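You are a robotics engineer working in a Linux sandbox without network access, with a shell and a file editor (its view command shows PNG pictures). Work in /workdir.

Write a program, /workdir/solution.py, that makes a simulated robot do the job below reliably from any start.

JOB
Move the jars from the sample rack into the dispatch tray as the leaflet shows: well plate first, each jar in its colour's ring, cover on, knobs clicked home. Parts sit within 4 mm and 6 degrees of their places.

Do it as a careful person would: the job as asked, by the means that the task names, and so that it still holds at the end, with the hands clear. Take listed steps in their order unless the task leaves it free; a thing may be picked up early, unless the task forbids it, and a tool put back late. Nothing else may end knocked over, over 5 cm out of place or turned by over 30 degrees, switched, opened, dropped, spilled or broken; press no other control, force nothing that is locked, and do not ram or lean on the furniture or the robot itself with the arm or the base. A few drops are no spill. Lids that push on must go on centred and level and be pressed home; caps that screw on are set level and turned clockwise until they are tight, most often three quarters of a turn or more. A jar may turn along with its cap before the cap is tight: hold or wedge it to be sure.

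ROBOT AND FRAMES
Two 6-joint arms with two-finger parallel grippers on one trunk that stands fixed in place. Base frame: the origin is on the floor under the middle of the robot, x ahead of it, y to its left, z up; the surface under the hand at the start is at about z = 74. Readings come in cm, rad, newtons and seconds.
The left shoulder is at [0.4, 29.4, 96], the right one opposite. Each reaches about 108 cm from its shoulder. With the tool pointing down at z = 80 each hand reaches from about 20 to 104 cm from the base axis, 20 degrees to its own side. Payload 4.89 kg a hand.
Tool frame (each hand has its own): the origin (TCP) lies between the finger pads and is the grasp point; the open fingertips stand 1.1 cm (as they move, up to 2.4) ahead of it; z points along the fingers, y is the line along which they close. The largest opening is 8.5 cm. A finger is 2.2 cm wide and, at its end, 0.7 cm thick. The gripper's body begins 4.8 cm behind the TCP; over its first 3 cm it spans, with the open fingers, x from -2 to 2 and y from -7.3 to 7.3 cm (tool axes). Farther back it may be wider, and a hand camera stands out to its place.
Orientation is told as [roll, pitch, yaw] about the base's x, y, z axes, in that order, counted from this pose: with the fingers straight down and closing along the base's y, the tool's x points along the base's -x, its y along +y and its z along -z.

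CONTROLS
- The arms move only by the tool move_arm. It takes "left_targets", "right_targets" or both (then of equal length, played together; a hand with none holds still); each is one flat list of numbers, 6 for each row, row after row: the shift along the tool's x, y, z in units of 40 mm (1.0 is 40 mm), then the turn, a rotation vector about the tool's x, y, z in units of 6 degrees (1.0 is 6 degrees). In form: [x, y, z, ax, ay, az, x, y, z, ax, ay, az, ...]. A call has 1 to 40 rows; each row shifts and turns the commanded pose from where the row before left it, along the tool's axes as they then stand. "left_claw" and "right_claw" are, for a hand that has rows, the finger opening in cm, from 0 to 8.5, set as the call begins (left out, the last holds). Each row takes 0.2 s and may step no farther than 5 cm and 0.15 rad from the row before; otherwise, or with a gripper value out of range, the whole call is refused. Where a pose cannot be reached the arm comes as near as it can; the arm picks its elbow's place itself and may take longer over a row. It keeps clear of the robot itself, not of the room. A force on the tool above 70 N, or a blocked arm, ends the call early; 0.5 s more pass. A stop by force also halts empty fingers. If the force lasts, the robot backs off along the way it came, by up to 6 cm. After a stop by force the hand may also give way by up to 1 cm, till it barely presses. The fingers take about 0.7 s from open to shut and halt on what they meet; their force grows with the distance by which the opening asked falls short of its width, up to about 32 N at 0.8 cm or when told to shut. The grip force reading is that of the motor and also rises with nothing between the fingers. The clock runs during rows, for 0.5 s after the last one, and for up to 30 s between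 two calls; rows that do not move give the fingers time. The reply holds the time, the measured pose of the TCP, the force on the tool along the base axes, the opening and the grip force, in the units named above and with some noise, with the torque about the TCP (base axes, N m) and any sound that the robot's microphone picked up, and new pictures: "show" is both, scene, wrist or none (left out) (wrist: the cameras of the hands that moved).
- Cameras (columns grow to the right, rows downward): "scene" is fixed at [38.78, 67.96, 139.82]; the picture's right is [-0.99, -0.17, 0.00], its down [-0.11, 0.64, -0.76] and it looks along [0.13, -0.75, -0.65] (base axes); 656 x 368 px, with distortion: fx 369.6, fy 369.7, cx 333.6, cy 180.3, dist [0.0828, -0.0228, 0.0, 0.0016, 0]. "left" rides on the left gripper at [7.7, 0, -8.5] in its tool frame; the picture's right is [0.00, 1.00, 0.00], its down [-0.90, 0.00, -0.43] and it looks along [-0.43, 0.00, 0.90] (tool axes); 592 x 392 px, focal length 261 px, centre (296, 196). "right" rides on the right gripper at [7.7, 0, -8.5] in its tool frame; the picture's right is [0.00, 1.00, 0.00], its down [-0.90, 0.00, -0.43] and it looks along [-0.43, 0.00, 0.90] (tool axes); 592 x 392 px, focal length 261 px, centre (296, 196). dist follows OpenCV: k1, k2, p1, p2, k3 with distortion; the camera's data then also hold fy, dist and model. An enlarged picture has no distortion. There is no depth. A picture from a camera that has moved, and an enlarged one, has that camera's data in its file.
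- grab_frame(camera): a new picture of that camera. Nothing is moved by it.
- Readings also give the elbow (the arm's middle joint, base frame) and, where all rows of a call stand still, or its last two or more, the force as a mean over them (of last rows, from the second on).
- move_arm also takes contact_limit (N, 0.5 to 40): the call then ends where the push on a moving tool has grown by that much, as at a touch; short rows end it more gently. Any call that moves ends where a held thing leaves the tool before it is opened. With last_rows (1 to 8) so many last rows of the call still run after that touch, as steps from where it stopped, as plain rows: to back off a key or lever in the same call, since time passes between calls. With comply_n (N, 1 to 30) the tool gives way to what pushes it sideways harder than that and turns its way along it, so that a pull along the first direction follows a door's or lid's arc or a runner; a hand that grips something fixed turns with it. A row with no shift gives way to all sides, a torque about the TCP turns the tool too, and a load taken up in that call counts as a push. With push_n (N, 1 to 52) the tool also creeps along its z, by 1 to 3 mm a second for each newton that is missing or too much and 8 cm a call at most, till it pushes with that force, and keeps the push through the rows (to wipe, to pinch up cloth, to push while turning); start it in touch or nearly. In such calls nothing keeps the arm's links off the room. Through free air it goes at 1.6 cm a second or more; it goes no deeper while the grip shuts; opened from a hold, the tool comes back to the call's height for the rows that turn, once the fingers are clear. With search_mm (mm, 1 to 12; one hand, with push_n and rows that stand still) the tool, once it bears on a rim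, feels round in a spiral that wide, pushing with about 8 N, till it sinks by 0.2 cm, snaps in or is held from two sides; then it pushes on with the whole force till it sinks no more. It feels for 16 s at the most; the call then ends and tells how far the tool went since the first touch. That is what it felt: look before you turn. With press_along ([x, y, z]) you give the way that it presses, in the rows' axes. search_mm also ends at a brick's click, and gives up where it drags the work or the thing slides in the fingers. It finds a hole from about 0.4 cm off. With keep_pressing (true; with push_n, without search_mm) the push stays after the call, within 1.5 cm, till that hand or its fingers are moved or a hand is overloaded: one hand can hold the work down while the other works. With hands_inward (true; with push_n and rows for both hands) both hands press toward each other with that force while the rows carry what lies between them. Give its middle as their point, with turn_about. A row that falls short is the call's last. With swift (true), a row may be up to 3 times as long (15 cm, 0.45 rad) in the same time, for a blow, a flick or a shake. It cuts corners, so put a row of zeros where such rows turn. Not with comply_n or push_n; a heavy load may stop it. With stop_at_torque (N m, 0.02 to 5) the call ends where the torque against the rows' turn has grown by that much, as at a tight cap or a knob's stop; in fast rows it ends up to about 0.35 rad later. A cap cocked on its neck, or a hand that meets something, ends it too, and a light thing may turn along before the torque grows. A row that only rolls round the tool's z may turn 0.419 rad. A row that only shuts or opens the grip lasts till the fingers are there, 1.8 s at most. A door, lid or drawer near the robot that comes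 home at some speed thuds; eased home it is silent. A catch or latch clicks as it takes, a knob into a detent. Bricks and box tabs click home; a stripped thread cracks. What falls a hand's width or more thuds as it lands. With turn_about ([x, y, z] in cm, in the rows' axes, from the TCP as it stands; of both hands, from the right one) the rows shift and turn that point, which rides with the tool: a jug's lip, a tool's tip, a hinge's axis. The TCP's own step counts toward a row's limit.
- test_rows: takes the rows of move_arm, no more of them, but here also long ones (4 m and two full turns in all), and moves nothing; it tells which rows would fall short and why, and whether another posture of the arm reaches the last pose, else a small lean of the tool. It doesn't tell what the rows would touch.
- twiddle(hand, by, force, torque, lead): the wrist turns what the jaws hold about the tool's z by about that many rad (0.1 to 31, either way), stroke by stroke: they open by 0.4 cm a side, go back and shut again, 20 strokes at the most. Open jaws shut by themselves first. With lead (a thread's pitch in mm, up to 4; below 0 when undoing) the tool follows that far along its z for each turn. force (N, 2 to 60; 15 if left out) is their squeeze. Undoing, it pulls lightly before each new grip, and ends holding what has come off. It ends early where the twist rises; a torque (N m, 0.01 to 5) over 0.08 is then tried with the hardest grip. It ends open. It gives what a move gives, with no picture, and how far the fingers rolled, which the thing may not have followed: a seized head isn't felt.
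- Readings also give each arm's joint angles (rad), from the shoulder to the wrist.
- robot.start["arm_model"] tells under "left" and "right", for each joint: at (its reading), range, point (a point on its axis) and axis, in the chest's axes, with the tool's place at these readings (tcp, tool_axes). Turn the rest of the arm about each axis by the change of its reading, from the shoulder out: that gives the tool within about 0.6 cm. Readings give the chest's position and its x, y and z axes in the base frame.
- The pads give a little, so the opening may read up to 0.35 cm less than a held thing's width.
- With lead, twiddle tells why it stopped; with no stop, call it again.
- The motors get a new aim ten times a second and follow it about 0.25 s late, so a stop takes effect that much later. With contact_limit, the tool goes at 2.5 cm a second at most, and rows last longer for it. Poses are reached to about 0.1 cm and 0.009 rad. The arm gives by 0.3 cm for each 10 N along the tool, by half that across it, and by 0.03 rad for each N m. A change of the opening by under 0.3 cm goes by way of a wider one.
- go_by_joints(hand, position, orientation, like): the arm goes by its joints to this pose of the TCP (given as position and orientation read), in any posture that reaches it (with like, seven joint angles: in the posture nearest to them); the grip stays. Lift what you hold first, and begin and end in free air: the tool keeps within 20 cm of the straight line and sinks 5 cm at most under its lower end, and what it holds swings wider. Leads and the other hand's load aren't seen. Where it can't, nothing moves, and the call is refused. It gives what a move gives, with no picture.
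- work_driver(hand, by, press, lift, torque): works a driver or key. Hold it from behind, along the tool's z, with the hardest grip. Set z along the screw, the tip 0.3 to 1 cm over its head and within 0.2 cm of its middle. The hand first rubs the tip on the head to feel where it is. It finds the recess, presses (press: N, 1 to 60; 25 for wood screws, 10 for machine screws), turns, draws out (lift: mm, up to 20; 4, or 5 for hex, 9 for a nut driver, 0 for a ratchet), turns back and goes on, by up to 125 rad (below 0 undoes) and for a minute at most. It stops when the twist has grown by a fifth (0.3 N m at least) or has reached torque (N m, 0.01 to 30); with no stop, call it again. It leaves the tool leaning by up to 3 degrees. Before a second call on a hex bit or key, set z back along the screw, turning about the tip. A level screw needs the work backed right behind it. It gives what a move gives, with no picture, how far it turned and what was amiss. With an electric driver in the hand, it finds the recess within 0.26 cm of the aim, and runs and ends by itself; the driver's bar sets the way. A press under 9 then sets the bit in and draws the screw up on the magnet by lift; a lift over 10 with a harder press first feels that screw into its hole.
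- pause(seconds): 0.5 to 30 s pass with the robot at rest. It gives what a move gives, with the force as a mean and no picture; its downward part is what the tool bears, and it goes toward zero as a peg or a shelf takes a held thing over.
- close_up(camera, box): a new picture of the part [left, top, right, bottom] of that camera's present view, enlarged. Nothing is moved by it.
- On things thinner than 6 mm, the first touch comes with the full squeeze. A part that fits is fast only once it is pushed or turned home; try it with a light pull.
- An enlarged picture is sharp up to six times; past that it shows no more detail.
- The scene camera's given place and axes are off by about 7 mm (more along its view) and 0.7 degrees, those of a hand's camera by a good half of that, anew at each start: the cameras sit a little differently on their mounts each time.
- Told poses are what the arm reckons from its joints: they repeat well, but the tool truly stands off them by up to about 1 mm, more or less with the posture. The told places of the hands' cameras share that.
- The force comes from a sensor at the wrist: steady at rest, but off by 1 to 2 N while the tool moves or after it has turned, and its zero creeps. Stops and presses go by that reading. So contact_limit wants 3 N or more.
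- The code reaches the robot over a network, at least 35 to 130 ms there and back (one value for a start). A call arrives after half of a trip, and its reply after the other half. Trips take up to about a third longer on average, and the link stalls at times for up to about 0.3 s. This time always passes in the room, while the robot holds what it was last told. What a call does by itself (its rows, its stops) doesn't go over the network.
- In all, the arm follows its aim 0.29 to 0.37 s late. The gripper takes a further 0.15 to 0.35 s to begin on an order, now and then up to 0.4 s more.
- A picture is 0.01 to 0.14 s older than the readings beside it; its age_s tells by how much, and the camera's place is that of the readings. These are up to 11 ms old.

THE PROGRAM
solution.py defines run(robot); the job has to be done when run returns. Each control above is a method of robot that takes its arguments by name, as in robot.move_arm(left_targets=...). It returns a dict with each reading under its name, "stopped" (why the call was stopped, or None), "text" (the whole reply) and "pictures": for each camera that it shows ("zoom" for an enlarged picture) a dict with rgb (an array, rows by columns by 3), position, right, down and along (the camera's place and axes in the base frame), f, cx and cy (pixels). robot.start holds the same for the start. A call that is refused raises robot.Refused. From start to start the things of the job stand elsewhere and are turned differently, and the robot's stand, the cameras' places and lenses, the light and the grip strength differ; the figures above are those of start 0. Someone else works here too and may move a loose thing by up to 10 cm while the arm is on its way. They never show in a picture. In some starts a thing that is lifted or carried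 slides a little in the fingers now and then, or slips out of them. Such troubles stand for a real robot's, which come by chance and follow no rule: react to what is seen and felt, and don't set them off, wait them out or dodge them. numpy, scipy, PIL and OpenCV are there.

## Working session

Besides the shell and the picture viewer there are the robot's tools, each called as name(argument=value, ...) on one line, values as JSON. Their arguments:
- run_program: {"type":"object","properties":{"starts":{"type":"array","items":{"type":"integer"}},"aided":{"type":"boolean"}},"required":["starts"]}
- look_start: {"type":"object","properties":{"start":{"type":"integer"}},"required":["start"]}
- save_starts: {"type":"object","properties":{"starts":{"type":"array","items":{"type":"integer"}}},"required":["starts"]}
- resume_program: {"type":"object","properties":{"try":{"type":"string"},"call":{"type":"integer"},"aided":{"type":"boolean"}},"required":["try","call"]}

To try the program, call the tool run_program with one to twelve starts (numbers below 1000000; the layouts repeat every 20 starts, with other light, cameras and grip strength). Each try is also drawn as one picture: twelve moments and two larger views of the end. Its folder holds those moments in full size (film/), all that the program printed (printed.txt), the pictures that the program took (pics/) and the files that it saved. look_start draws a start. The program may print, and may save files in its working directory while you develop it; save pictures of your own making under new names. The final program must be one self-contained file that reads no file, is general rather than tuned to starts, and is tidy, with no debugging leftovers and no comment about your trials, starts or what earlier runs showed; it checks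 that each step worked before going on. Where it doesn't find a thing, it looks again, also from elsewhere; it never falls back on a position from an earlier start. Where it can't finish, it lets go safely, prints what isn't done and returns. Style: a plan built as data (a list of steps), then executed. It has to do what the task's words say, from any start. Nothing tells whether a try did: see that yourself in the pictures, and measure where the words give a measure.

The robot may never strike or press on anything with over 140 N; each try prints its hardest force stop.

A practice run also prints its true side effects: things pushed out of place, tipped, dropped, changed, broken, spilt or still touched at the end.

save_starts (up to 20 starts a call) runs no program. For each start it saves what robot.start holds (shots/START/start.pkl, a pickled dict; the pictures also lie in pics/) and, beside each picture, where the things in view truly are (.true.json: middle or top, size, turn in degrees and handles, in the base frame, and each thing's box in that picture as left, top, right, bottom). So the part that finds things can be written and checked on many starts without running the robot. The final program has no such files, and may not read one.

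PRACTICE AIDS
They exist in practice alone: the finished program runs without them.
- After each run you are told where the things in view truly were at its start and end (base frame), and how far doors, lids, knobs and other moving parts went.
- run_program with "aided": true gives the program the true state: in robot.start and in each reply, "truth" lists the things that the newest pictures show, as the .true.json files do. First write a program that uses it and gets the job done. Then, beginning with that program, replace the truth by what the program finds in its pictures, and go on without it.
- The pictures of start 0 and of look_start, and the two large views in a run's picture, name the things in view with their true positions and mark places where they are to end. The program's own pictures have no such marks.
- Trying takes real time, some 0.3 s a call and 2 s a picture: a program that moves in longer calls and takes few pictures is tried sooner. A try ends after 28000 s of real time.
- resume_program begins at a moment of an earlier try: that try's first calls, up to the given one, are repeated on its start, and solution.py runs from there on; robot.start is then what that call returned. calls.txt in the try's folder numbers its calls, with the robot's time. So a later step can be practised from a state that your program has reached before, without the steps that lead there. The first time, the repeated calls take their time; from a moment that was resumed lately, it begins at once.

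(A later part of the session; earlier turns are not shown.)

```bash
cd /workdir && cat src/a_head.py src/b_*.py src/c_*.py
```

```text
"""Pack the powder jars into the dispatch tray as its leaflet shows.

PLAN, at the end of this file, lists the steps; run() executes them. Lengths are in cm and
angles in rad. Poses are 4 x 4 matrices in the base frame, with z counted from the table top.
"""
import re
from dataclasses import dataclass
from functools import cached_property, lru_cache
from itertools import product
from typing import Callable, NamedTuple

import cv2
import numpy as np
from scipy.ndimage import gaussian_filter1d
from scipy.optimize import least_squares
from scipy.spatial import Delaunay, cKDTree
from scipy.spatial.transform import Rotation


class Trouble(Exception):
    """A step did not go as it should."""


# ---------------------------------------------------------------- geometry

inverse = np.linalg.inv
UP = np.array([0.0, 0.0, 1.0])


def length(vectors):
    return np.linalg.norm(vectors, axis=-1)


def unit(vectors):
    return vectors / np.maximum(length(vectors), 1e-9)[..., None]


def wrapped(angle):
    return (angle + np.pi) % (2 * np.pi) - np.pi


def ramp(value, zero, one):
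    return np.clip((value - zero) / (one - zero), 0, 1)


def frame(position=(0, 0, 0), yaw=0.0, pitch=0.0, roll=0.0):
    pose = np.eye(4)
    pose[:3, :3] = Rotation.from_euler("xyz", [roll, pitch, yaw]).as_matrix()
    pose[:3, 3] = position
    return pose


def motion(step):
    """The pose reached by a shift and a rotation vector (or by each of several)."""
    pose = np.zeros(step.shape[:-1] + (4, 4)) + np.eye(4)
    pose[..., :3, :3] = Rotation.from_rotvec(step[..., 3:6]).as_matrix()
    pose[..., :3, 3] = step[..., :3]
    return pose


def step_between(start, end):
    """Shift and rotation vector from one pose to another, in the axes of the first."""
    change = inverse(start) @ end
    return np.r_[change[:3, 3], Rotation.from_matrix(change[:3, :3]).as_rotvec()]


def close(pose, other, distance, angle):
    step = step_between(pose, other)
    return length(step[:3]) < distance and length(step[3:]) < angle


def raised(pose, height):
    pose = pose.copy()
    pose[..., 2, 3] += height
    return pose


def placed(pose, points):
    """Points given in the frame of a pose (or of each of several), in the outer frame."""
    return np.asarray(points, float) @ np.swapaxes(pose[..., :3, :3], -1, -2) + (
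        pose[..., None, :3, 3] if pose.ndim > 2 else pose[:3, 3])


def heading(pose):
    return np.arctan2(pose[1, 0], pose[0, 0])


def apart(pose, other):
    return length(pose[:2, 3] - other[:2, 3])


def level(pose, height=0.0):
    return frame((*pose[:2, 3], height), heading(pose))


def lean(pose):
    return np.arccos(np.clip(pose[2, 2], -1, 1))


def standing(pose):
    """Whether a part with this pose is upright on the table or in the rack."""
    return lean(pose) < 0.2 and pose[2, 3] < 0.6


def circle(radius, count, centre=(0, 0)):
    angles = np.arange(count) * 2 * np.pi / count
    return np.c_[np.cos(angles), np.sin(angles)] * radius + centre


def lattice(*spans, pitch):
    """Points that fill the box with these (low, high) spans."""
    axes = [np.linspace(low, high, int(np.ceil((high - low) / pitch)) + 1) for low, high in spans]
    return np.stack(np.meshgrid(*axes), -1).reshape(-1, len(spans))


def at_height(points, height):
    return np.concatenate([points, np.full(points.shape[:-1] + (1,), float(height))], -1)


# ---------------------------------------------------------------- the parts
# Each part's frame lies in the middle of its foot, with x along its length.

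WELLS = {"red": (-7.8, 2.7), "orange": (-2.6, 2.7), "yellow": (2.6, 2.7), "green": (7.8, 2.7),
         "blue": (-7.8, -2.7), "purple": (-2.6, -2.7), "pink": (2.6, -2.7), "black": (7.8, -2.7)}
INKS = {"red": (0.85, 0.25, 0.2), "orange": (1.1, 0.6, 0.15), "yellow": (1.1, 1.0, 0.2),
        "green": (0.3, 0.7, 0.3), "blue": (0.2, 0.4, 0.85), "purple": (0.6, 0.35, 0.8),
        "pink": (1.1, 0.75, 0.85), "black": (0.15, 0.15, 0.15)}
POST_X = 11.9
TRAY_FLOOR, TRAY_RIM, POST_SHOULDER, POST_TOP = 0.7, 2.2, 5.9, 7.2
PLATE_TOP, JAR_TOP, KNOB_TOP, COVER_SHEET, COVER_TOP = 1.4, 5.2, 1.8, 0.4, 2.6
LEAFLET_SLOPE, LEAFLET_DEPTH = np.radians(62), 21.0


class Patch(NamedTuple):
    """Points at one height of a part that show a certain colour ('not ...': any other)."""
    colour: str
    height: float
    points: np.ndarray


class Outline(NamedTuple):
    """A part's visible edges, as balls (x, y, z, radius) that fill their rounding."""
    top: np.ndarray
    foot: np.ndarray      # of a wall of the same colour under the edge
    outward: np.ndarray
    contrast: np.ndarray  # colour inside the edge less colour outside it


class Skin(NamedTuple):
    """Points all over a surface of one colour, with normals as long as their share of its area."""
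    colour: str
    points: np.ndarray
    normals: np.ndarray

    def areas(self, directions):
        """What each point shows in each direction; powder does not show from the lid's side."""
        areas = np.maximum(directions @ self.normals.T, 0)
        return areas * ramp(directions[:, 2:], 0.85, 0.65) if "powder" in self.colour else areas


class Solid(NamedTuple):
    """A box, or with a radius an upright cylinder, about the origin of its pose."""
    pose: np.ndarray
    half: tuple
    radius: float = 0.0

    def distance(self, points):
        over = np.abs((points - self.pose[:3, 3]) @ self.pose[:3, :3]) - self.half
        side = length(np.maximum(over[..., :2], 0)) + np.minimum(over[..., :2].max(-1), 0)
        over = np.stack([side - self.radius, over[..., 2]], -1)
        return length(np.maximum(over, 0)) + np.minimum(over.max(-1), 0)

    def at(self, pose):
        return self._replace(pose=pose @ self.pose)

    def points(self):
        core = lattice(*[(-half, half) for half in self.half], pitch=1.3)
        if self.radius:
            core = (core[:, None] + at_height(circle(self.radius, 10), 0)).reshape(-1, 3)
        return placed(self.pose, core)


def block(size_x, size_y, top):
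    return Solid(frame((0, 0, top / 2)), (size_x / 2, size_y / 2, top / 2))


def column(radius, top, x=0.0):
    return Solid(frame((x, 0, top / 2)), (0, 0, top / 2), radius)


def edge(points, outward, height, contrast, rounding=0.0, wall=None):
    """An outline; wall gives the height, the inset and the rounding of the foot of its wall."""
    top = foot = at_height(at_height(points - rounding * outward, height - rounding), rounding)
    if wall:
        base, inset, radius = wall
        foot = at_height(at_height(points - (inset + radius) * outward, base + radius), radius)
    return Outline(top, foot, at_height(outward, 0), np.tile(contrast, (len(points), 1)))


def round_edge(radius, height, contrast, centre=(0, 0), **form):
    return edge(circle(radius, 48, centre), circle(1, 48), height, contrast, **form)


def rectangle(size_x, size_y, corner, pitch):
    """Points along a rectangle's sides, short of its corners, and their outward normals."""
    points, outward = [], []
    for sign in (-1, 1):
        x, y = sign * size_x / 2, sign * size_y / 2
        for side, normal in (
                (lattice((corner - abs(x), abs(x) - corner), (y, y), pitch=pitch), (0, sign)),
                (lattice((x, x), (corner - abs(y), abs(y) - corner), pitch=pitch), (sign, 0))):
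            points.append(side)
            outward.append(np.tile(normal, (len(side), 1)))
    return np.concatenate(points), np.concatenate(outward).astype(float)


def border(size_x, size_y):
    return rectangle(size_x, size_y, 0.2, 0.5)[0]


def joined(*outlines):
    return Outline(*map(np.concatenate, zip(*outlines)))


def revolved(colour, pitch, *profile):
    """The skin of a round body with this profile of (radius, height), from the foot upward."""
    points, normals = [], []
    for start, run in zip(profile, np.diff(profile, axis=0)):
        count = int(length(run) / pitch) + 1
        for radius, height in start + np.outer(np.arange(0.5, count) / count, run):
            around = circle(1, int(2 * np.pi * radius / pitch) + 3)
            points.append(at_height(radius * around, height))
            arc = 2 * np.pi * radius / len(around)
            normals.append(at_height(run[1] * around, -run[0]) * arc / count)
    return Skin(colour, np.concatenate(points), np.concatenate(normals))


def printed(colour, left, right, up):
    """A line of the leaflet's print, so far up its sloping board."""
    back, height = up * np.cos(LEAFLET_SLOPE), up * np.sin(LEAFLET_SLOPE)
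    return Patch(colour, height, lattice((left, right), (back, back), pitch=0.5))


class Grip(NamedTuple):
    width: float
    opening: float  # of the fingers on their way to and from the part
    height: float   # of the point on the part's axis that lies between the pads
    depth: float    # to which the fingertips reach past that point
    yaws: tuple = tuple(np.radians(range(0, 360, 5)))
    tilts: tuple = tuple(np.radians([0, -10, 10, -20, 20, -30, 30, -38, 38]))


class Shape(NamedTuple):
    patches: list
    solids: list
    outline: Outline = None
    grip: Grip = None
    period: float = 0.0  # the turn after which it looks the same again; 0 if it is round
    headings: tuple = ()  # between which to look for it, if it cannot stand any way round
    certainty: float = 0.72  # that a picture must give for it to count as seen
    shaded: bool = False  # its edges may lie in shade: go by the ratio of colours across them
    skins: tuple = ()  # by which it is known from any side, the most striking one first
    veils: tuple = ()  # solids of its own behind which its edges and colours cannot be trusted

    def screens(self, pose, solids):
        return [*solids, *(veil.at(pose) for veil in self.veils)]


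TRAY = Shape(
    [Patch("tray", TRAY_RIM, border(26.3, 12.5)),
     Patch("not tray", TRAY_RIM, border(29.0, 15.2))],
    [block(26.8, 13.0, TRAY_RIM), column(0.5, POST_TOP, -POST_X), column(0.5, POST_TOP, POST_X)],
    edge(*rectangle(26.8, 13.0, 0.7, 0.35), TRAY_RIM, (-0.6, 0.15, 0.0),
         rounding=0.15, wall=(0, 0, 0.15)),
    period=np.pi)

# A yellow corner tells the tray's ends apart; once that is settled, it need not be in view.
KEYED_TRAY = TRAY._replace(
    patches=[*TRAY.patches, Patch("key", TRAY_RIM, circle(0.25, 4, (-12.5, -5.6)))],
    period=2 * np.pi)

# The plate is wider than the hand: it is held by the web between two diagonal wells.
PLATE = Shape(
    [Patch(colour, PLATE_TOP, circle(2.15, 20, well)) for colour, well in WELLS.items()],
    [block(25.8, 12.0, PLATE_TOP)],
    joined(*[round_edge(2.4, PLATE_TOP, np.subtract(INKS[colour], 1), well)
             for colour, well in WELLS.items()]),
    Grip(4.7, 6.5, PLATE_TOP, 1.15, np.radians([43.9, 136.1, 223.9, 316.1]), (0,)),
    period=2 * np.pi, certainty=0.35)

COVER = Shape(
    [Patch("handle", COVER_TOP, border(6.2, 0.6)),
     Patch("smoke", COVER_SHEET, border(24.4, 8.2)),
     Patch("not smoke", COVER_SHEET, border(27.2, 11.0))],
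    [block(25.8, 9.6, COVER_SHEET), block(7.0, 1.4, COVER_TOP)],
    joined(edge(*rectangle(25.8, 9.6, 1.0, 0.4), COVER_SHEET, (-0.3, -0.25, -0.25),
                rounding=0.15, wall=(0, 0, 0.15)),
           edge(*rectangle(7.0, 1.4, 0.4, 0.15), COVER_TOP, (-0.35, -0.4, -0.4),
                rounding=0.3, wall=(COVER_SHEET, 0, 0.3))),
    Grip(7.0, 8.5, COVER_TOP, 1.9, np.radians([90, 270]), (0,)),
    period=np.pi)

# The rim shows through the cover, but not in its own colour, nor beside the cover's edge.
CLOSED_TRAY = TRAY._replace(
    patches=[Patch("not tray", TRAY_RIM, border(29.0, 15.2)),
             *[patch._replace(height=POST_SHOULDER + patch.height) for patch in COVER.patches]],
    veils=[Solid(frame((side * x, side * y, POST_SHOULDER + 0.2)), (half_x, half_y, 0.2))
           for x, y, half_x, half_y in ((0, 4.4, 12.8, 0.3), (12.5, 0, 0.3, 4.7))
           for side in (-1, 1)],
    period=np.pi, certainty=0.6)

KNOB = Shape(
    [Patch("knob", KNOB_TOP, circle(0.8, 16)),
     Patch("knob", KNOB_TOP, circle(0.3, 8)),
     Patch("not knob", 1.2, circle(1.7, 24))],
    [column(1.1, KNOB_TOP)],
    round_edge(1.1, KNOB_TOP, (0.12, -0.45, -0.08), rounding=0.27, wall=(0, 0.15, 0)),
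    Grip(2.2, 3.6, 1.3, 1.0),
    skins=(revolved("red shade", 0.2, (0, 0), (0.92, 0), (0.92, 0.9), (1.1, 1.4), (1.08, 1.65),
                    (0.9, KNOB_TOP), (0, KNOB_TOP)),
           revolved("not knob", 0.15, (0, 0), (0.35, 0))))

RACK = Shape(
    [Patch("rack", 1.5, border(21.3, 10.3)),
     Patch("rack", 1.5, lattice((-10, 10), (0, 0), pitch=1)),
     Patch("not rack", 1.5, border(24.3, 13.3))],
    [block(22.5, 11.5, 1.6)], period=np.pi)

# The leaflet stands on a board that faces the robot.
LEAFLET = Shape(
    [printed("ink", 11.3, 19.7, 4.8), printed("ink", 11.3, 19.7, 8.5),
     printed("ink", 1.3, 9.2, 6.8), printed("icon", -2.0, -1.0, 12.8),
     printed("table", -19, 0, 2.0), printed("table", 1, 19, 2.5), printed("table", 1, 19, 10.8),
     printed("table", 0.6, 9, 12.8), printed("table", -8.5, -4.5, 12.8),
     printed("table", -9, 9, 15.4)],
    [Solid(frame(roll=LEAFLET_SLOPE) @ frame((0, 14.9, -8)), (21.1, 15.1, 8))],
    period=2 * np.pi, headings=tuple(np.radians([-130, -50])))


def jar_shape(colour):
    lid = np.mean(INKS[colour]) if colour == "pink" else 1.1  # pink stands out by its hue alone
    return Shape(
        [Patch(colour, JAR_TOP, circle(1.1, 24)),
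         Patch("not " + colour, JAR_TOP, circle(1.62, 24)),
         Patch("white", JAR_TOP, circle(1.6, 24))],
        [column(1.8, JAR_TOP)],
        round_edge(1.35, JAR_TOP, np.subtract(INKS[colour], lid)),
        Grip(3.6, 5.0, 4.6, 1.8), shaded=True,
        skins=(revolved(colour + " powder", 0.4, (1.5, 0.1), (1.5, 2.1), (0, 2.1)),
               revolved("white", 0.45, (1.8, 4.3), (1.8, JAR_TOP), (1.35, JAR_TOP)),
               revolved(colour, 0.3, (1.35, JAR_TOP), (0, JAR_TOP))))


# ---------------------------------------------------------------- seeing

# Lowest and highest hue in degrees, and the saturation and brightness that count in full.
HUES = {
    "red": (-12, 13, 0.45, 0.4), "red powder": (-12, 13, 0.3, 0.25),
    "orange": (15, 40, 0.5, 0.5), "orange powder": (13, 24, 0.4, 0.35),
    "yellow": (42, 75, 0.4, 0.5), "yellow powder": (41, 75, 0.35, 0.35),
    "green": (90, 140, 0.35, 0.35), "green powder": (90, 138, 0.2, 0.25),
    "blue": (208, 243, 0.4, 0.35), "blue powder": (208, 243, 0.25, 0.2),
    "purple": (247, 293, 0.3, 0.35), "purple powder": (247, 293, 0.2, 0.25),
    "pink": (297, 354, 0.16, 0.6), "pink powder": (297, 354, 0.16, 0.4),
    "knob": (-12, 14, 0.5, 0.55), "red shade": (-12, 14, 0.5, 0.15),
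    "tray": (138, 176, 0.25, 0.15), "key": (28, 75, 0.45, 0.4), "rack": (26, 42, 0.55, 0.2),
    "icon": (-12, 11, 0.45, 0.3), "cloth": (178, 206, 0.28, 0.08),
}
GAMMA = 2.2


def white_of(rgb):
    """The colour in which a picture shows the table."""
    pixels = rgb[::3, ::3].reshape(-1, 3)
    pixels = pixels[np.ptp(pixels, axis=1) <= 0.3 * pixels.max(1)]
< truncated lines 376-428 >
... shows(self, points, solids=()):
        """Which points are in the picture and hidden neither by a finger nor by a solid."""
        where = self.pixels(points)
        shown = ((where > 3) & (where < self.lens.size - 4)).all(1)
        away, rays = length(self.eye - points), unit(self.eye - points)
        balls = placed(self.tool, self.fingers[:, :3]) - points[:, None]
        along = np.clip(np.einsum("pbk,pk->pb", balls, rays), 0, away[:, None])
        passing = length(balls - along[..., None] * rays[:, None])
        shown &= (passing > self.fingers[:, 3] + 0.1).all(1)
        travelled = np.full(len(points), 0.3)
        for _ in range(20 if solids else 0):
            reached = points + rays * np.minimum(travelled, away)[:, None]
            room = np.min([solid.distance(reached) for solid in solids], axis=0)
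            shown &= room > 0.1
            travelled += np.maximum(room, 0.6)
        return shown


class View(Sight):
    """A picture, white balanced, together with where it was taken from."""

    def __init__(self, picture, camera, tool, fingers, white=None):
        super().__init__(Lens.of(picture), camera, tool, fingers)
        rgb = picture["rgb"].astype(np.float32)
        self.picture = picture
        self.white = white_of(rgb) if white is None else white
        self.rgb = balanced(rgb, self.white)

    def sample(self, image, points):
        """The image's values where the points (in rows and columns) appear; 0 outside it."""
        where = np.clip(self.pixels(points), -9, 9999).astype(np.float32)
        return cv2.remap(image, where[..., 0], where[..., 1], cv2.INTER_LINEAR)

    @cached_property
    def unobstructed(self):
        """An image that is 0 where the fingers are and 1 elsewhere."""
        ticks = [np.arange(1.5, size, 4) for size in self.lens.size]
        rays = self.lens.rays(np.dstack(np.meshgrid(*ticks)))
        balls = placed(inverse(self.camera) @ self.tool, self.fingers[:, :3])
        grazing = np.sqrt(np.maximum(length(balls) ** 2 - self.fingers[:, 3] ** 2, 0))
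        free = (rays @ balls.T < grazing).all(-1).astype(np.float32)
        return cv2.resize(free, tuple(self.lens.size), interpolation=cv2.INTER_LINEAR)

    @cached_property
    def _hsv(self):
        return cv2.split(cv2.cvtColor(cv2.GaussianBlur(self.rgb, (0, 0), 0.5), cv2.COLOR_RGB2HSV))

    @lru_cache(maxsize=10)
    def likeness(self, colour):
        """An image of how well each pixel has the named colour, from 0 to 1."""
        hue, saturation, value = self._hsv
        if colour.startswith("not "):
            return 1 - self.likeness(colour[4:])
        if colour in HUES:
            low, high, rich, bright = HUES[colour]
            off = np.abs((hue - (low + high) / 2 + 180) % 360 - 180) - (high - low) / 2
            return (ramp(off, 2, -2) * ramp(saturation, rich / 2, rich)
                    * ramp(value, 0.6 * bright, bright))
        if colour == "smoke":
            red, green, blue = cv2.split(cv2.GaussianBlur(self.rgb, (0, 0), 1.2))
            coolness = 1 - 2 * red / np.maximum(green + blue, 0.1)
            return ramp(coolness, 0.025, 0.06) * ramp(saturation, 0.3, 0.2) * ramp(value, 0.3, 0.4)
        return {"white": ramp(saturation, 0.4, 0.2) * ramp(value, 0.55, 0.8),
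                "table": ramp(saturation, 0.14, 0.08) * ramp(value, 0.55, 0.7),
                "black": ramp(value, 0.55, 0.35) * ramp(saturation * value, 0.13, 0.08),
                "black powder": ramp(value, 0.5, 0.38) * ramp(saturation, 0.3, 0.15),
                "handle": ramp(value, 0.55, 0.42) * ramp(saturation * value, 0.1, 0.06),
                "ink": ramp(value * (1 - saturation), 0.8, 0.55)}[colour]


def colour_match(view, shape, pose, solids=()):
    """How well the part's colours show where this pose puts them, from 0 to 1."""
    shares = []
    for patch in shape.patches:
        points = placed(pose, at_height(patch.points, patch.height))
        shown = view.shows(points, shape.screens(pose, solids))
        if shown.mean() > 0.25:
            shares.append(view.sample(view.likeness(patch.colour), points[None, shown]).mean())
    return np.exp(np.log(np.maximum(shares, 0.02)).mean()) if shares else 0.0


def scan(view, shape, centre, span, pitch, yaws, base):
    """Rate the part's colours on a grid of places; gives the grid, best ratings and their yaws."""
    margin = int(max(length(patch.points).max() for patch in shape.patches) / pitch) + 2
    ticks = np.arange(-int(span / pitch) - margin, int(span / pitch) + margin + 1) * pitch
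    grid = np.dstack(np.meshgrid(centre[0] + ticks, centre[1] + ticks))
    layers = {}
    for colour, height in {patch[:2] for patch in shape.patches}:
        evidence = (view.likeness(colour) - 0.4) * view.unobstructed
        layer = view.sample(evidence, at_height(grid, base + height)) + 0.4
        layers[colour, height] = cv2.dilate(layer, np.ones((3, 3))) if pitch > 0.3 else layer
    inner = len(ticks) - 2 * margin
    ratings = np.zeros((len(yaws), inner, inner), np.float32)
    for rating, yaw in zip(ratings, yaws):
        turn = frame(yaw=yaw)[:2, :2]
        for colour, height, points in shape.patches:
            cells = np.rint(points @ turn.T / pitch).astype(int) + margin
            total = sum(layers[colour, height][y:y + inner, x:x + inner] for x, y in cells)
            rating += np.log(np.maximum(total / len(cells), 0.02)) / len(shape.patches)
        rating[:] = cv2.GaussianBlur(np.exp(rating), (3, 3), 0.6)
    return grid[margin:-margin, margin:-margin], ratings.max(0), np.asarray(yaws)[ratings.argmax(0)]


def search(view, shape, count=1, base=0.0):
    """The most likely poses of the part in a picture, going by its colours."""
    span = min(1.1 * view.eye[2], 45)
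    centre = view.eye[:2] + 0.8 * span * view.camera[:2, 2]
    small = max(length(patch.points).max() for patch in shape.patches) < 5
    turn = 0.26 if small else 0.087
    yaws = np.arange(*(shape.headings or (0, shape.period or turn)), turn)
    grid, ratings, turns = scan(view, shape, centre, span, 0.2 if small else 0.5, yaws, base)
    poses = []
    for _ in range(count):
        best = np.unravel_index(ratings.argmax(), ratings.shape)
        if ratings[best] < 0.45:
            break
        near = turns[best] + (np.linspace(-turn, turn, 13) if shape.period else np.zeros(1))
        reach = 0.4 if small else 1.5
        places, finer, angles = scan(view, shape, grid[best], reach, 0.1, near, base)
        top = finer > finer.max() - 0.01
        poses.append(frame((*places[top].mean(0), base), angles[top].mean()))
        ratings[length(grid - grid[best]) < 2.5] = 0
    return poses


class Fit(NamedTuple):
    pose: np.ndarray
    support: float  # share of the edge points in view at which an edge was found
    shown: float    # share of the edge points that are in view
    spread: np.ndarray  # covariance of the pose's shift and turn

    def doubt(self, point):
        """Standard deviation of where a point of the part lies, seen from above."""
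        lever = np.c_[np.eye(3), np.cross(np.eye(3), point).T][:2]
        return np.sqrt(np.trace(lever @ self.spread @ lever.T))


def silhouette(view, outline, pose):
    """The outline's points as the camera sees them, and the way across each edge."""
    def grazed(balls):
        centres = placed(pose, balls[:, :3])
        across = unit(np.cross(centres - view.eye, np.cross(UP, outline.outward) @ pose[:3, :3].T))
        return centres + across * balls[:, 3:], across

    top, foot = grazed(outline.top), grazed(outline.foot)
    return np.where(((foot[0] - top[0]) * top[1]).sum(1, keepdims=True) > 0, foot, top)


def edge_offsets(view, points, across, contrast, window, by_ratio=False):
    """How far across each point its edge lies, and how much of the expected contrast it has."""
    def slope_of(values):
        profile = np.einsum("ptk,pk->pt", values, contrast / length(contrast)[:, None] ** 2)
        return -gaussian_filter1d(profile, 2.0, axis=1, order=1, mode="nearest") * inside

    blur = max(0.9 * view.pixel_size(points), window / 6)
    ticks = np.arange(-window - 3 * blur, window + 3 * blur, blur / 2)
    lines = points[:, None] + ticks[:, None] * across[:, None]
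    colours, where = view.sample(view.rgb, lines), view.pixels(lines)
    outside = ((where < 0) | (where > view.lens.size - 1)).any(-1)
    inside = gaussian_filter1d(outside.astype(float), 2.0, axis=1) < 0.001
    brightest = np.maximum(colours.max((1, 2), keepdims=True), 0.5)
    slope = slope_of(brightest * (colours / brightest) ** GAMMA)
    nearness = 1 - 0.4 * (ticks / ticks[0]) ** 2
    merit = (slope_of(np.log(colours + 0.1)) if by_ratio else slope) * nearness
    near = np.abs(ticks - ticks[merit[:, 4:-4].argmax(1) + 4, None]) < 1.1 * blur
    peak = np.where(near, slope, -np.inf)[:, 1:-1].argmax(1) + 1
    before, top, after = (slope[np.arange(len(peak)), peak + shift] for shift in (-1, 0, 1))
    between = np.clip((after - before) / np.maximum(2 * (2 * top - before - after), 1e-6), -1, 1)
    return ticks[peak] + between * blur / 2, 5 * top


def fit(view, shape, guess, freedom, window, solids=()):
    """Move the part from a guess till its outline lies on the picture's edges.

    freedom holds how far off the guess may be in each shift and turn, in the part's axes.
    """
    outline, pose = shape.outline, guess
    prior = np.diag(np.maximum(freedom, 1e-5) ** -2.0)
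    shown = view.shows(silhouette(view, outline, pose)[0], shape.screens(pose, solids))
    if shown.sum() < 8:
        return Fit(guess, 0.0, shown.mean(), inverse(prior))
    for narrowing in (1, 0.7, 0.4, 0.2, 0.1):
        points, across = (part[shown] for part in silhouette(view, outline, pose))
        tolerance = max(1.2 * view.pixel_size(points), 0.05)
        reach = max(window * narrowing, 2.2 * tolerance)
        offsets, strength = edge_offsets(view, points, across, outline.contrast[shown], reach,
                                         shape.shaded)
        axes = pose[:3, :3]
        slopes = np.c_[across @ axes, np.cross(points - pose[:3, 3], across) @ axes]
        drift, step = step_between(guess, pose), np.zeros(6)
        for cutoff in np.geomspace(2 * reach, max(reach / 3, 1.5 * tolerance), 6):
            misfit = np.minimum(np.abs(offsets - slopes @ step) / cutoff, 1)
            weights = ramp(strength, 0.05, 0.25) * (1 - misfit ** 2) ** 2 / tolerance ** 2
            normal = slopes.T @ (weights[:, None] * slopes) + prior
            step = np.linalg.solve(normal, slopes.T @ (weights * offsets) - prior @ drift)
        pose = pose @ motion(step)
    found = (np.abs(offsets - slopes @ step) < tolerance) & (strength > 0.12)
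    return Fit(pose, found.mean(), shown.mean(), inverse(normal))


def best_fit(view, shape, guess, freedom, solids=()):
    """Like fit(), for a guess that may be close or some way off."""
    starts = [((0, 0), window) for window in (0.15, 0.4, 1.0)]
    starts += [(shift, 0.25) for shift in (*circle(0.35, 6), *circle(0.75, 12))]
    best = None
    for shift, window in starts:
        result = fit(view, shape, guess @ frame((*shift, 0)), freedom, window, solids)
        if best is None or result.support > best.support + 0.04:
            best = result
        if best.support > 0.92:
            break
    return best


def leaning_fit(view, shape):
    """The best fit of a flat part that may lean or lie on other things."""
    freedom = freedom_of(shape, 2, 0.3)
    results = [fit(view, shape, pose @ frame(pitch=pitch, roll=roll), freedom, 1.0)
               for base in (0.0, 2.0, 4.0, 6.5) for pose in search(view, shape, 2, base)
               for pitch, roll in product((0, -0.2, 0.2), (0, -0.45, 0.45))]
    likely = sorted(results, key=lambda result: -result.support * result.shown)[:5]
    return max((best_fit(view, shape, result.pose, freedom) for result in likely),
               key=lambda result: result.support * result.shown, default=None)


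def disc(radius):
    return cv2.getStructuringElement(cv2.MORPH_ELLIPSE, (2 * int(radius) + 1,) * 2)


def prominence(view, colour, points):
    """How much of a small blob of this colour shows at each point, and whether that is in view."""
    scale = view.lens.focal / view.eye[2]
    coloured = view.likeness(colour) * view.unobstructed
    thick = cv2.morphologyEx(coloured, cv2.MORPH_OPEN, disc(0.45 * scale))
    blobs = cv2.morphologyEx(thick, cv2.MORPH_TOPHAT, disc(2.5 * scale))
    return (view.sample(cv2.GaussianBlur(blobs, (0, 0), 0.5 * scale), points),
            view.sample(cv2.erode(view.unobstructed, disc(4)), points))


def evidence_of(view, colour, spot):
    """An image that speaks for or against a colour; for white, a narrow bright band speaks most."""
    scale = 1 / view.pixel_size(spot)
    evidence = cv2.morphologyEx(view.likeness(colour), cv2.MORPH_CLOSE, disc(0.17 * scale)) - 0.5
    if colour == "white":
        bands = cv2.morphologyEx(cv2.GaussianBlur(view.rgb.min(2), (0, 0), 1.5), cv2.MORPH_TOPHAT,
                                 disc(0.8 * scale))
        evidence -= 0.5 * ramp(bands, 0.15, 0.04)
    return cv2.GaussianBlur(evidence * view.unobstructed, (0, 0), 0.1 * scale)


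def attitude(views, shape, spot):
    """The pose near a spot at which a small part's colours best fill those in the pictures.

    Also gives the share of its coloured surface at which they then show.
    """
    layers = [(view, skin, evidence_of(view, skin.colour, spot))
              for view, skin in product(views, shape.skins)]

    def tally(poses):
        merit, coloured, whole = 0, 0, 1e-6
        for view, skin, image in layers:
            areas = skin.areas(unit(view.eye - spot) @ poses[:, :3, :3])
            gain = (areas * view.sample(image, placed(poses, skin.points))).sum(1)
            merit = merit + gain
            if skin.colour != "white":
                coloured, whole = coloured + gain, whole + areas.sum(1)
        return merit, 0.5 + coloured / whole

    def improved(poses, pivot):
        chance = np.random.default_rng(0)
        for size in np.geomspace(0.7, 0.02, 20):
            steps = chance.normal(size=(12, 6)) * size * [1, 1, 1, 0.5, 0.5, 0]
            changes = pivot @ motion(np.r_[np.zeros((1, 6)), steps, -steps]) @ inverse(pivot)
            trials = poses[:, None] @ changes
            merits = tally(trials.reshape(-1, 4, 4))[0].reshape(len(poses), -1)
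            kept = np.argsort(-merits.max(1))[:int(0.9 * len(poses)) + 1]
            poses = trials[kept, merits[kept].argmax(1)]
        return poses[0]

    turns = np.array([frame(spot, 2.4 * index, pitch)
                      for index, pitch in enumerate(np.arccos(np.linspace(-1, 1, 40)))])
    pivots = [frame(skin.points.mean(0)) for skin in shape.skins if skin.colour != "white"]
    poses = np.array([improved(turns @ inverse(pivot), pivot) for pivot in pivots])
    merits, shares = tally(poses)
    return poses[merits.argmax()], shares[merits.argmax()]
```

```bash
cd /workdir && sed -n 14,80p src/c_vision.py; cat src/d_hand.py src/e_table.py
```

```text
    "icon": (-12, 11, 0.45, 0.3), "cloth": (178, 206, 0.28, 0.08),
}
GAMMA = 2.2


def white_of(rgb):
    """The colour in which a picture shows the table."""
    pixels = rgb[::3, ::3].reshape(-1, 3)
    pixels = pixels[np.ptp(pixels, axis=1) <= 0.3 * pixels.max(1)]
    pixels = pixels[np.argsort(pixels.sum(1))]
    level = pixels[int(0.78 * len(pixels))].mean()
    unclipped = pixels[pixels.max(1) < 252]
    tint = np.median(unclipped[int(0.7 * len(unclipped)):], axis=0)
    return tint * level / tint.mean()


def balanced(rgb, white):
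    """Colours relative to white; where a channel is overexposed, it is taken as the strongest."""
    colours, clipped = rgb / white.astype(np.float32), ramp(rgb, 244, 251)
    strongest = colours.max(2, keepdims=True)
    colours += clipped * (strongest - colours)
    return colours + 0.1 * clipped * ramp(np.ptp(colours, axis=2, keepdims=True), 0.06, 0.14)


def camera_pose(picture):
    pose = np.eye(4)
    axes = np.column_stack([picture["right"], picture["down"], picture["along"]])
    pose[:3, :3] = Rotation.from_matrix(axes).as_matrix()
    pose[:3, 3] = picture["position"]
    return pose


class Lens(NamedTuple):
    focal: float
    centre: np.ndarray
    size: np.ndarray

    @classmethod
    def of(cls, picture):
        return cls(picture["f"], np.array([picture["cx"], picture["cy"]]) - 0.5,
                   np.array(picture["rgb"].shape[1::-1]))

    def rays(self, pixels):
        return unit(at_height((pixels - self.centre) / self.focal, 1))


class Sight:
    """What a hand's camera can see from one pose."""

    def __init__(self, lens, camera, tool, fingers):
        self.lens, self.camera, self.tool, self.fingers = lens, camera, tool, fingers
        self.eye = camera[:3, 3]

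    def pixels(self, points):
        local = (points - self.eye) @ self.camera[:3, :3]
        depth = np.maximum(local[..., 2:], 1e-3)
        return self.lens.centre + self.lens.focal * local[..., :2] / depth

    def pixel_size(self, points):
        return np.median(length(points - self.eye)) / self.lens.focal

    def shows(self, points, solids=()):
        """Which points are in the picture and hidden neither by a finger nor by a solid."""
        where = self.pixels(points)
        shown = ((where > 3) & (where < self.lens.size - 4)).all(1)
        away, rays = length(self.eye - points), unit(self.eye - points)
        balls = placed(self.tool, self.fingers[:, :3]) - points[:, None]
# ---------------------------------------------------------------- the hands

FINGERS_DOWN = np.diag([-1.0, 1.0, -1.0, 1.0])
CAMERA_MOUNT = frame((7.7, 0, -8.5), pitch=-0.4447) @ frame(yaw=np.pi / 2)
FULL_OPENING = 8.5
TABLE_HEIGHT = 74.0


def fingertip(opening):
    """How far the fingertips stand ahead of the TCP; they swing forward as they close."""
    return np.sqrt(5.75 ** 2 - (opening / 2 - 0.57) ** 2) - 3.3


def finger_balls(opening):
    """Balls (x, y, z, radius) that make up the fingers and their links, in the tool's frame."""
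    pad, tip, spread = opening / 2, fingertip(opening), opening / FULL_OPENING
    knuckle = np.array([5.2 + spread, -6.4 - 2.3 * spread])
    joint = np.array([pad + 2.2, tip - 5.2])
    rows = [(pad + 0.38, tip - back, 0.38, (-0.76, 0, 0.76)) for back in (0.38, 1.0, 1.6)]
    rows += [(pad + 0.7, tip - back, 0.7, (-0.5, 0.5)) for back in (2.4, 3.2)]
    rows += [(pad + 1.0, tip - 4.5, 1.0, (-1, 1)), (pad / 2 + 1.0, tip / 2 - 6.1, 0.9, (-1.1, 1.1))]
    rows += [(*(joint + share * (knuckle - joint)), 1.1, (-0.7, 0.7))
             for share in (0, 0.33, 0.67, 1)]
    return np.array([(x, side * y, z, radius)
                     for y, z, radius, across in rows for x in across for side in (-1, 1)])


# Palm, wrist, camera and its bracket, each with some room to spare.
BODY_BALLS = np.array([(0, 0, -10.2, 4.1), (0, 0, -13, 4.3), (0, 0, -16, 4.6), (0, 0, -20, 4.8),
                       (0, 0, -25, 5.2), (8.4, 0, -9.9, 3.8), (5.5, 0, -12.5, 3.0)])


class Posture(NamedTuple):
    bearing: np.ndarray  # of the arm from its shoulder
    spin: np.ndarray     # of the last joint
    slack: np.ndarray    # left before a joint's limit or the other arm, roughly in cm
    balls: np.ndarray    # the wrist's and the forearm's


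class Hand:
    """One arm with its gripper and camera."""

    UPPER_ARM, FOREARM, WRIST, TOOL, SIDESTEP = 42.5, 39.2, 10.0, 24.2, 13.3
    GIVE = 0.042  # cm for each newton along the tool

    def __init__(self, robot, side):
        self.robot, self.side = robot, side
        self.sign = 1 if side == "left" else -1
        self.shoulder = np.add(robot.start["arm_model"][side]["point"][0],
                               robot.start["chest position"]) - TABLE_HEIGHT * UP
        self.rest = frame((36, 56 * self.sign, 34)) @ FINGERS_DOWN
        self.lens = Lens.of(robot.start["pictures"][side])
        self.mount_error = np.eye(4)
        self.calibrated = False
        self.white = white_of(robot.start["pictures"][side]["rgb"].astype(np.float32))
        self.held = None  # the thing in the fingers
        self.hold = None  # its pose in the tool's frame
        self.snapped = False  # it has been heard to snap in
        self.dead_ends = []  # poses that the arm has failed to reach
        self.read(robot.start)
        self.aim = self.pose

    def read(self, reply):
        roll, pitch, yaw = reply[f"{self.side}_orientation"]
        position = reply[f"{self.side}_position"] - TABLE_HEIGHT * UP
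        self.pose = frame(position, yaw, pitch, roll) @ FINGERS_DOWN
        self.width = reply[f"{self.side}_gripper_width"]

    @property
    def parked(self):
        return close(self.aim, self.rest, 1, 0.1)

    def distance(self, pose):
        return length(self.shoulder[:2] - pose[:2, 3])

    def inward(self, pose):
        """The level direction from a place to the shoulder."""
        return at_height(unit(self.shoulder[:2] - pose[:2, 3]), 0)

    def posture(self, poses):
        """How the arm stands at each of these tool poses."""
        ahead = poses[:, :3, 2]
        wrist = poses[:, :3, 3] - self.TOOL * ahead - self.shoulder
        bearing = np.arctan2(wrist[:, 1], wrist[:, 0]) + self.sign * np.arcsin(
            self.SIDESTEP / np.maximum(length(wrist[:, :2]), self.SIDESTEP))
        outward = at_height(np.c_[np.cos(bearing), np.sin(bearing)], 0)
        sideways = np.cross(UP, outward)
        link = unit(np.cross(ahead, sideways))
        spin = np.arctan2(-(poses[:, :3, 1] * link).sum(1), -(poses[:, :3, 0] * link).sum(1))
        knee = wrist - self.WRIST * link
        end = knee + self.sign * self.SIDESTEP * sideways
        span = length(end)
        bend = (self.UPPER_ARM ** 2 + span ** 2 - self.FOREARM ** 2) / (2 * self.UPPER_ARM * span)
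        rise = (np.arcsin(end[:, 2] / span) + np.arccos(np.clip(bend, -1, 1)))[:, None]
        elbow = self.UPPER_ARM * (np.cos(rise) * outward + np.sin(rise) * UP)
        camera = (poses @ CAMERA_MOUNT)[:, :3, 3] - self.shoulder
        other_shoulder = (0, -2 * self.shoulder[1])
        slack = np.min([80.3 - span, (end * outward).sum(1) - 16, 20 * (2.93 - np.abs(spin)),
                        20 * (0.85 - np.abs((ahead * sideways).sum(1))),
                        *(length(part[:, :2] - other_shoulder) - 30
                          for part in (wrist, knee, camera))], axis=0)
        centres = np.stack([knee, end, *(end + share * (elbow - end) for share in (0.2, 0.4))], 1)
        return Posture(bearing, spin, slack, at_height(centres + self.shoulder, 6.5))

    def balls(self, poses, opening, with_load=False):
        """Balls that make up the hand, its arm and, if asked, its load at each pose."""
        local = [finger_balls(opening), BODY_BALLS]
        if with_load and self.held:
            local += [at_height(placed(self.hold, solid.points()), 0)
                      for solid in self.held.shape.solids]
        local = np.concatenate(local)
        radii = np.broadcast_to(local[:, 3:], (len(poses), len(local), 1))
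        return np.concatenate([np.concatenate([placed(poses, local[:, :3]), radii], 2),
                               self.posture(poses).balls], 1)

    def line(self, start, end, stride, eased=False):
        """Poses on the straight way to end, turning the way round that the last joint allows."""
        ends = np.stack([start, end])
        posture = self.posture(ends)
        angles = Rotation.from_matrix((ends @ FINGERS_DOWN)[:, :3, :3]).as_euler("xyz")
        shift, turn = end[:3, 3] - start[:3, 3], angles[1] - angles[0]
        swing = np.diff(posture.bearing + posture.spin)[0]
        turn[2] = swing + wrapped(turn[2] - swing)
        count = int(max(length(shift), 33 * length(turn)) * (1.5 if eased else 1) / stride) + 1
        shares = np.arange(1, count + 1)[:, None] / count
        if eased:
            shares = shares ** 2 * (3 - 2 * shares)
        poses = np.tile(np.eye(4), (count, 1, 1))
        poses[:, :3, :3] = Rotation.from_euler("xyz", angles[0] + shares * turn).as_matrix()
        poses[:, :3, 3] = start[:3, 3] + shares * shift
        return poses @ FINGERS_DOWN

    def send(self, poses, **options):
        """One call of move_arm through these poses."""
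        steps = np.array([step_between(*pair) for pair in zip([self.aim, *poses], poses)])
        rows = np.c_[steps[:, :3] / 4, np.degrees(steps[:, 3:]) / 6]
        reply = self.robot.move_arm(**{f"{self.side}_targets": rows.ravel().tolist()}, **options)
        self.read(reply)
        self.snapped |= bool(re.search(r"heard:.*(snap|click)", reply["text"]))
        self.aim = self.pose if reply["stopped"] else poses[-1]
        return reply

    def move(self, *goals, stride=4.7):
        """Go through free air by these poses."""
        stride = min(stride, 3.6) if self.held else stride
        origin = self.aim
        poses = [pose for start, end in zip([origin, *goals], goals)
                 for pose in self.line(start, end, stride, eased=True)] + [goals[-1]]
        for first in range(0, len(poses), 40):
            stopped = self.send(poses[first:first + 40])["stopped"]
            self.check_hold()
            if stopped:
                raise Trouble(f"the {self.side} arm was stopped: {stopped}")
        miss = step_between(self.aim, self.pose)
        self.aim = self.aim @ motion(miss * (0.2 if length(miss[:3]) < 0.2 else 1))
        if length(miss[:3]) > 1 or length(miss[3:]) > 0.06:
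            self.back_off([origin, *poses])
            raise Trouble(f"the {self.side} arm fell short of its goal")

    def back_off(self, way):
        """Go a little back along the way that has led to the edge of the arm's reach."""
        self.dead_ends.append(way[-1])
        reached = np.argmin([length(step_between(pose, self.pose)) for pose in way])
        self.send(self.line(self.aim, way[max(reached - 3, 0)], 2))

    def feel_to(self, goal, force=5):
        """Go slowly toward a pose and stop at a touch; gives how far short of it that was."""
        self.send([*self.line(self.aim, goal, 0.45), goal][:40], contact_limit=force)
        self.check_hold()
        return self.pose[2, 3] - goal[2, 3]

    def press(self, force, search=None):
        """Push straight down; with search, in mm, feel round for a hole while doing so."""
        options = {"search_mm": search} if search else {}
        down = (-self.aim[2, :3]).tolist()
        reply = self.send([self.aim] * 3, push_n=force, press_along=down, **options)
        if not reply["stopped"]:  # the arm has given way: take the push off again
            self.aim = raised(self.pose, -self.GIVE * reply[f"{self.side}_force"][2])
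            self.send([self.pose])
        self.check_hold()

    def click_home(self):
        """Press the held part down till it has been heard to snap in, or resists a light pull."""
        for force in (14, 25, 35):
            self.press(force)
            if self.snapped:
                return
        if self.feel_to(raised(self.aim, 0.4), 3) > -0.25:
            raise Trouble(f"the {self.held.name} does not click home")
        self.press(14)

    def set_opening(self, opening):
        if abs(opening - self.width) > 0.15:
            self.send([self.aim] * 2, **{f"{self.side}_claw": float(opening)})

    def check_hold(self):
        if self.held and self.width < self.held.shape.grip.width - 0.8:
            thing, self.held = self.held, None
            thing.pose, thing.lost, thing.fallen = self.pose @ self.hold, True, True
            raise Trouble(f"the {thing.name} has left the fingers")

    def sight(self, tool):
        camera = tool @ CAMERA_MOUNT @ self.mount_error
        return Sight(self.lens, camera, tool, finger_balls(self.width))

    def develop(self, picture, fingers, white=None):
        told = raised(camera_pose(picture), -TABLE_HEIGHT)
        return View(picture, told @ self.mount_error, told @ inverse(CAMERA_MOUNT), fingers, white)

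    def look(self):
        picture = self.robot.grab_frame(camera=self.side)["pictures"][self.side]
        view = self.develop(picture, finger_balls(self.width))
        self.white = view.white
        return view

    def zoom(self, points, margin):
        """An enlarged view of these points and a margin, in cm, round them."""
        sight, size = self.sight(self.pose), self.lens.size
        where = np.clip(sight.pixels(points), 0, size)
        share = ((np.ptp(where, axis=0) + 2 * margin / sight.pixel_size(points)) / size).max()
        half = np.clip(share, 1 / 5, 1) * size / 2
        middle = np.clip((where.min(0) + where.max(0)) / 2, half, size - half)
        box = [int(round(value)) for value in (*(middle - half), *(middle + half))]
        picture = self.robot.close_up(camera=self.side, box=box)["pictures"]["zoom"]
        return self.develop(picture, sight.fingers, self.white)


# ---------------------------------------------------------------- what stands on the table

@dataclass(eq=False)
class Thing:
    name: str
    shape: Shape
    pose: np.ndarray = None  # where it was last seen
    lost: bool = True        # it is not known to be there still
    fallen: bool = False     # it may lie any way up, and on top of other things
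    home: np.ndarray = None  # where it last stood on the table
    packed: bool = False     # it is in its place in the tray, and moves with the tray

    def solids(self, pose=None):
        return [solid.at(self.pose if pose is None else pose) for solid in self.shape.solids]

    def landmarks(self, pose=None):
        points = self.shape.outline.top[:, :3]
        return placed(self.pose if pose is None else pose, points[::len(points) // 40])


class Sighting(NamedTuple):
    pose: np.ndarray
    merit: float


def freedom_of(shape, rise=0.0, tilt=0.0):
    """How far off, for fit(), a guess at a part's pose may be."""
    return [1, 1, rise, tilt, tilt, 0.1 * bool(shape.period)]


class Table:
    """The things on the table, as the cameras last showed them."""

    def __init__(self):
        self.tray = Thing("dispatch tray", KEYED_TRAY)
        self.plate = Thing("well plate", PLATE)
        self.cover = Thing("cover", COVER)
        self.rack = Thing("sample rack", RACK)
        self.leaflet = Thing("leaflet", LEAFLET)
        self.jars = {colour: Thing(f"{colour} jar", jar_shape(colour)) for colour in WELLS}
        self.knobs = [Thing("knob", KNOB), Thing("knob", KNOB)]
        self.small = [*self.jars.values(), *self.knobs]
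        self.things = [self.leaflet, self.tray, self.plate, self.cover, self.rack, *self.small]
        self.cloth = np.zeros((0, 3))  # points that fill any heap of cloth
        self.footing = []  # places at which the table is known to bear things

    def solids(self, without=()):
        return [solid for thing in self.things if not thing.lost and thing not in without
                for solid in thing.solids()]

    def screens(self, hand, thing, tool):
        """The solids that can hide a thing from a hand's camera."""
        tall = [self.leaflet, *self.jars.values()]
        solids = [solid for other in tall if not other.lost and other not in (thing, hand.held)
                  for solid in other.solids()]
        if hand.held not in (None, thing, self.cover):
            solids += hand.held.solids(tool @ hand.hold)
        return solids

    def room(self, balls, without):
        """For each pose's balls, their distance from each obstacle; cloth gives a little."""
        centres, radii = balls[..., :3], balls[..., 3]
        gaps = [solid.distance(centres) for solid in self.solids(without)]
        if not self.leaflet.lost:  # keep in front of its back, where the table ends
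            gaps.append(self.leaflet.pose[0, 3] + LEAFLET_DEPTH - centres[..., 0])
        gaps.append(cKDTree(self.cloth).query(centres, distance_upper_bound=12)[0] + 0.7)
        return np.stack([(gap - radii).min(1) for gap in gaps], 1)

    def vacant(self, thing, pose):
        """Whether a small thing could have this pose: over the table and outside the others."""
        body = thing.solids(pose)[0]
        middle, hollow = body.pose[:3, 3], [self.rack, self.tray, self.plate]
        return middle[2] > body.radius - 0.8 and all(
            solid.distance(middle) > 0.5 for solid in self.solids([thing, *hollow]))

    def put(self, thing, pose):
        if thing is self.tray:
            if thing.shape is not KEYED_TRAY and pose[:3, 0] @ thing.pose[:3, 0] < 0:
                pose = pose @ frame(yaw=np.pi)
            for part in self.things:
                if part.packed:
                    part.pose = pose @ inverse(thing.pose) @ part.pose
        thing.pose, thing.lost = pose, False
        if standing(pose):
            thing.home = pose
            self.footing.extend(circle(3, 4, pose[:2, 3]))

    def sightings(self, view, thing, screens=()):
        """Where a picture shows things of this one's shape, and how surely."""
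        shape, found = thing.shape, []
        for pose in search(view, shape, 4 if thing in self.small else 2):
            support = 0.95
            if shape.outline:
                freedom = freedom_of(shape) if thing in self.small else freedom_of(shape, 1, 0.01)
                pose, support = fit(view, shape, pose, freedom, 0.5, screens)[:2]
            points = [at_height(patch.points, patch.height) for patch in shape.patches]
            shown = view.shows(placed(pose, np.concatenate(points)), screens).mean()
            certainty = support * colour_match(view, shape, pose, screens)
            if certainty > shape.certainty and shown > 0.6:
                slant = length(view.eye[:2] - pose[:2, 3]) / view.eye[2]
                found.append(Sighting(level(pose), certainty + 0.3 * shown - 0.15 * slant))
        return found

    def take_stock(self, views, things, screens=()):
        """Find these things where most of the pictures agree on; gives those that were found."""
        found = []
        for thing in things:
            hiding = [solid for other in self.things if other is not thing and not other.lost
                      and (other is self.leaflet or other.packed and thing in self.knobs)
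                      for solid in other.solids()]
            sightings = [sighting for view in views
                         for sighting in self.sightings(view, thing, [*screens, *hiding])]
            for other in (*self.knobs, self.jars["red"]) if thing in self.knobs else ():
                if other is not thing and not other.lost:
                    sightings = [one for one in sightings if apart(one.pose, other.pose) > 2]
            if sightings:
                self.put(thing, max(sightings, key=lambda one: one.merit + sum(
                    0.2 for other in sightings if apart(one.pose, other.pose) < 2)).pose)
                found.append(thing)
        return found

    def blobs(self, views, thing):
        """Places outside the other things at which the pictures agree on this one's colour."""
        points = np.stack([at_height(lattice((24, 110), (-55, 65), pitch=0.65), height)
                           for height in np.arange(1, 9, 0.65)])
        colour = thing.shape.skins[0].colour
        votes, voters = np.sum([prominence(view, colour, points) for view in views], axis=0)
        ratings = votes / np.maximum(voters + 0.5, 2.5)
        points, ratings = points[ratings > 0.3], ratings[ratings > 0.3]
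        for solid in self.solids([thing]):
            ratings *= ramp(solid.distance(points), -0.6, 0.6)
        for _ in range(3):
            if ratings.max(initial=0) > 0.3:
                spot = points[ratings.argmax()]
                ratings[length(points - spot) < 4] = 0
                yield spot

    def bare_spots(self, thing, near):
        """Places between the things where one could be set down, roomiest and nearest first."""
        spots = lattice((28, 72), (-30, 45), pitch=2)
        spots = spots[Delaunay(self.footing).find_simplex(spots) >= 0]
        balls = np.stack([at_height(at_height(spots, height), 0) for height in (1, 5, 10)], 1)
        room = self.room(balls, [thing]).min(1)
        order = np.argsort(0.05 * length(spots - near[:2, 3]) - np.minimum(room, 8))
        return [frame((*spots[index], 0)) for index in order if room[index] > 3]

    def berths(self, thing):
        """Places round its former one where a large part would touch nothing, nearest first."""
        shifts = lattice((-14, 14), (-14, 14), pitch=2)
        shifts = shifts[Delaunay(self.footing).find_simplex(thing.home[:2, 3] + shifts) >= 0]
        poses = np.array([frame((*shift, 0)) @ thing.home for shift in sorted(shifts, key=length)])
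        balls = at_height(placed(poses, thing.shape.solids[0].points()), 0)
        return list(poses[self.room(balls, [thing]).min(1) > 0.3])

    def carve_cloth(self, views, afresh=False):
        """Keep those points as cloth that no picture shows to be anything else."""
        points = lattice((15, 110), (-65, 65), (0.5, 14), pitch=1.1) if afresh else self.cloth
        votes = np.zeros(len(points))
        for view in views:
            cloth = cv2.morphologyEx(view.likeness("cloth"), cv2.MORPH_CLOSE, np.ones((7, 7)))
            where = np.rint(view.pixels(points)).astype(int)
            inside = ((where >= 0) & (where < view.lens.size)).all(1)
            columns, rows = np.clip(where, 0, view.lens.size - 1).T
            seen = inside & (cv2.erode(view.unobstructed, np.ones((15, 15)))[rows, columns] > 0.5)
            kept = ~seen | (cloth[rows, columns] > 0.4)
            points, votes = points[kept], (votes + seen)[kept]
        self.cloth = points[votes >= afresh]
```

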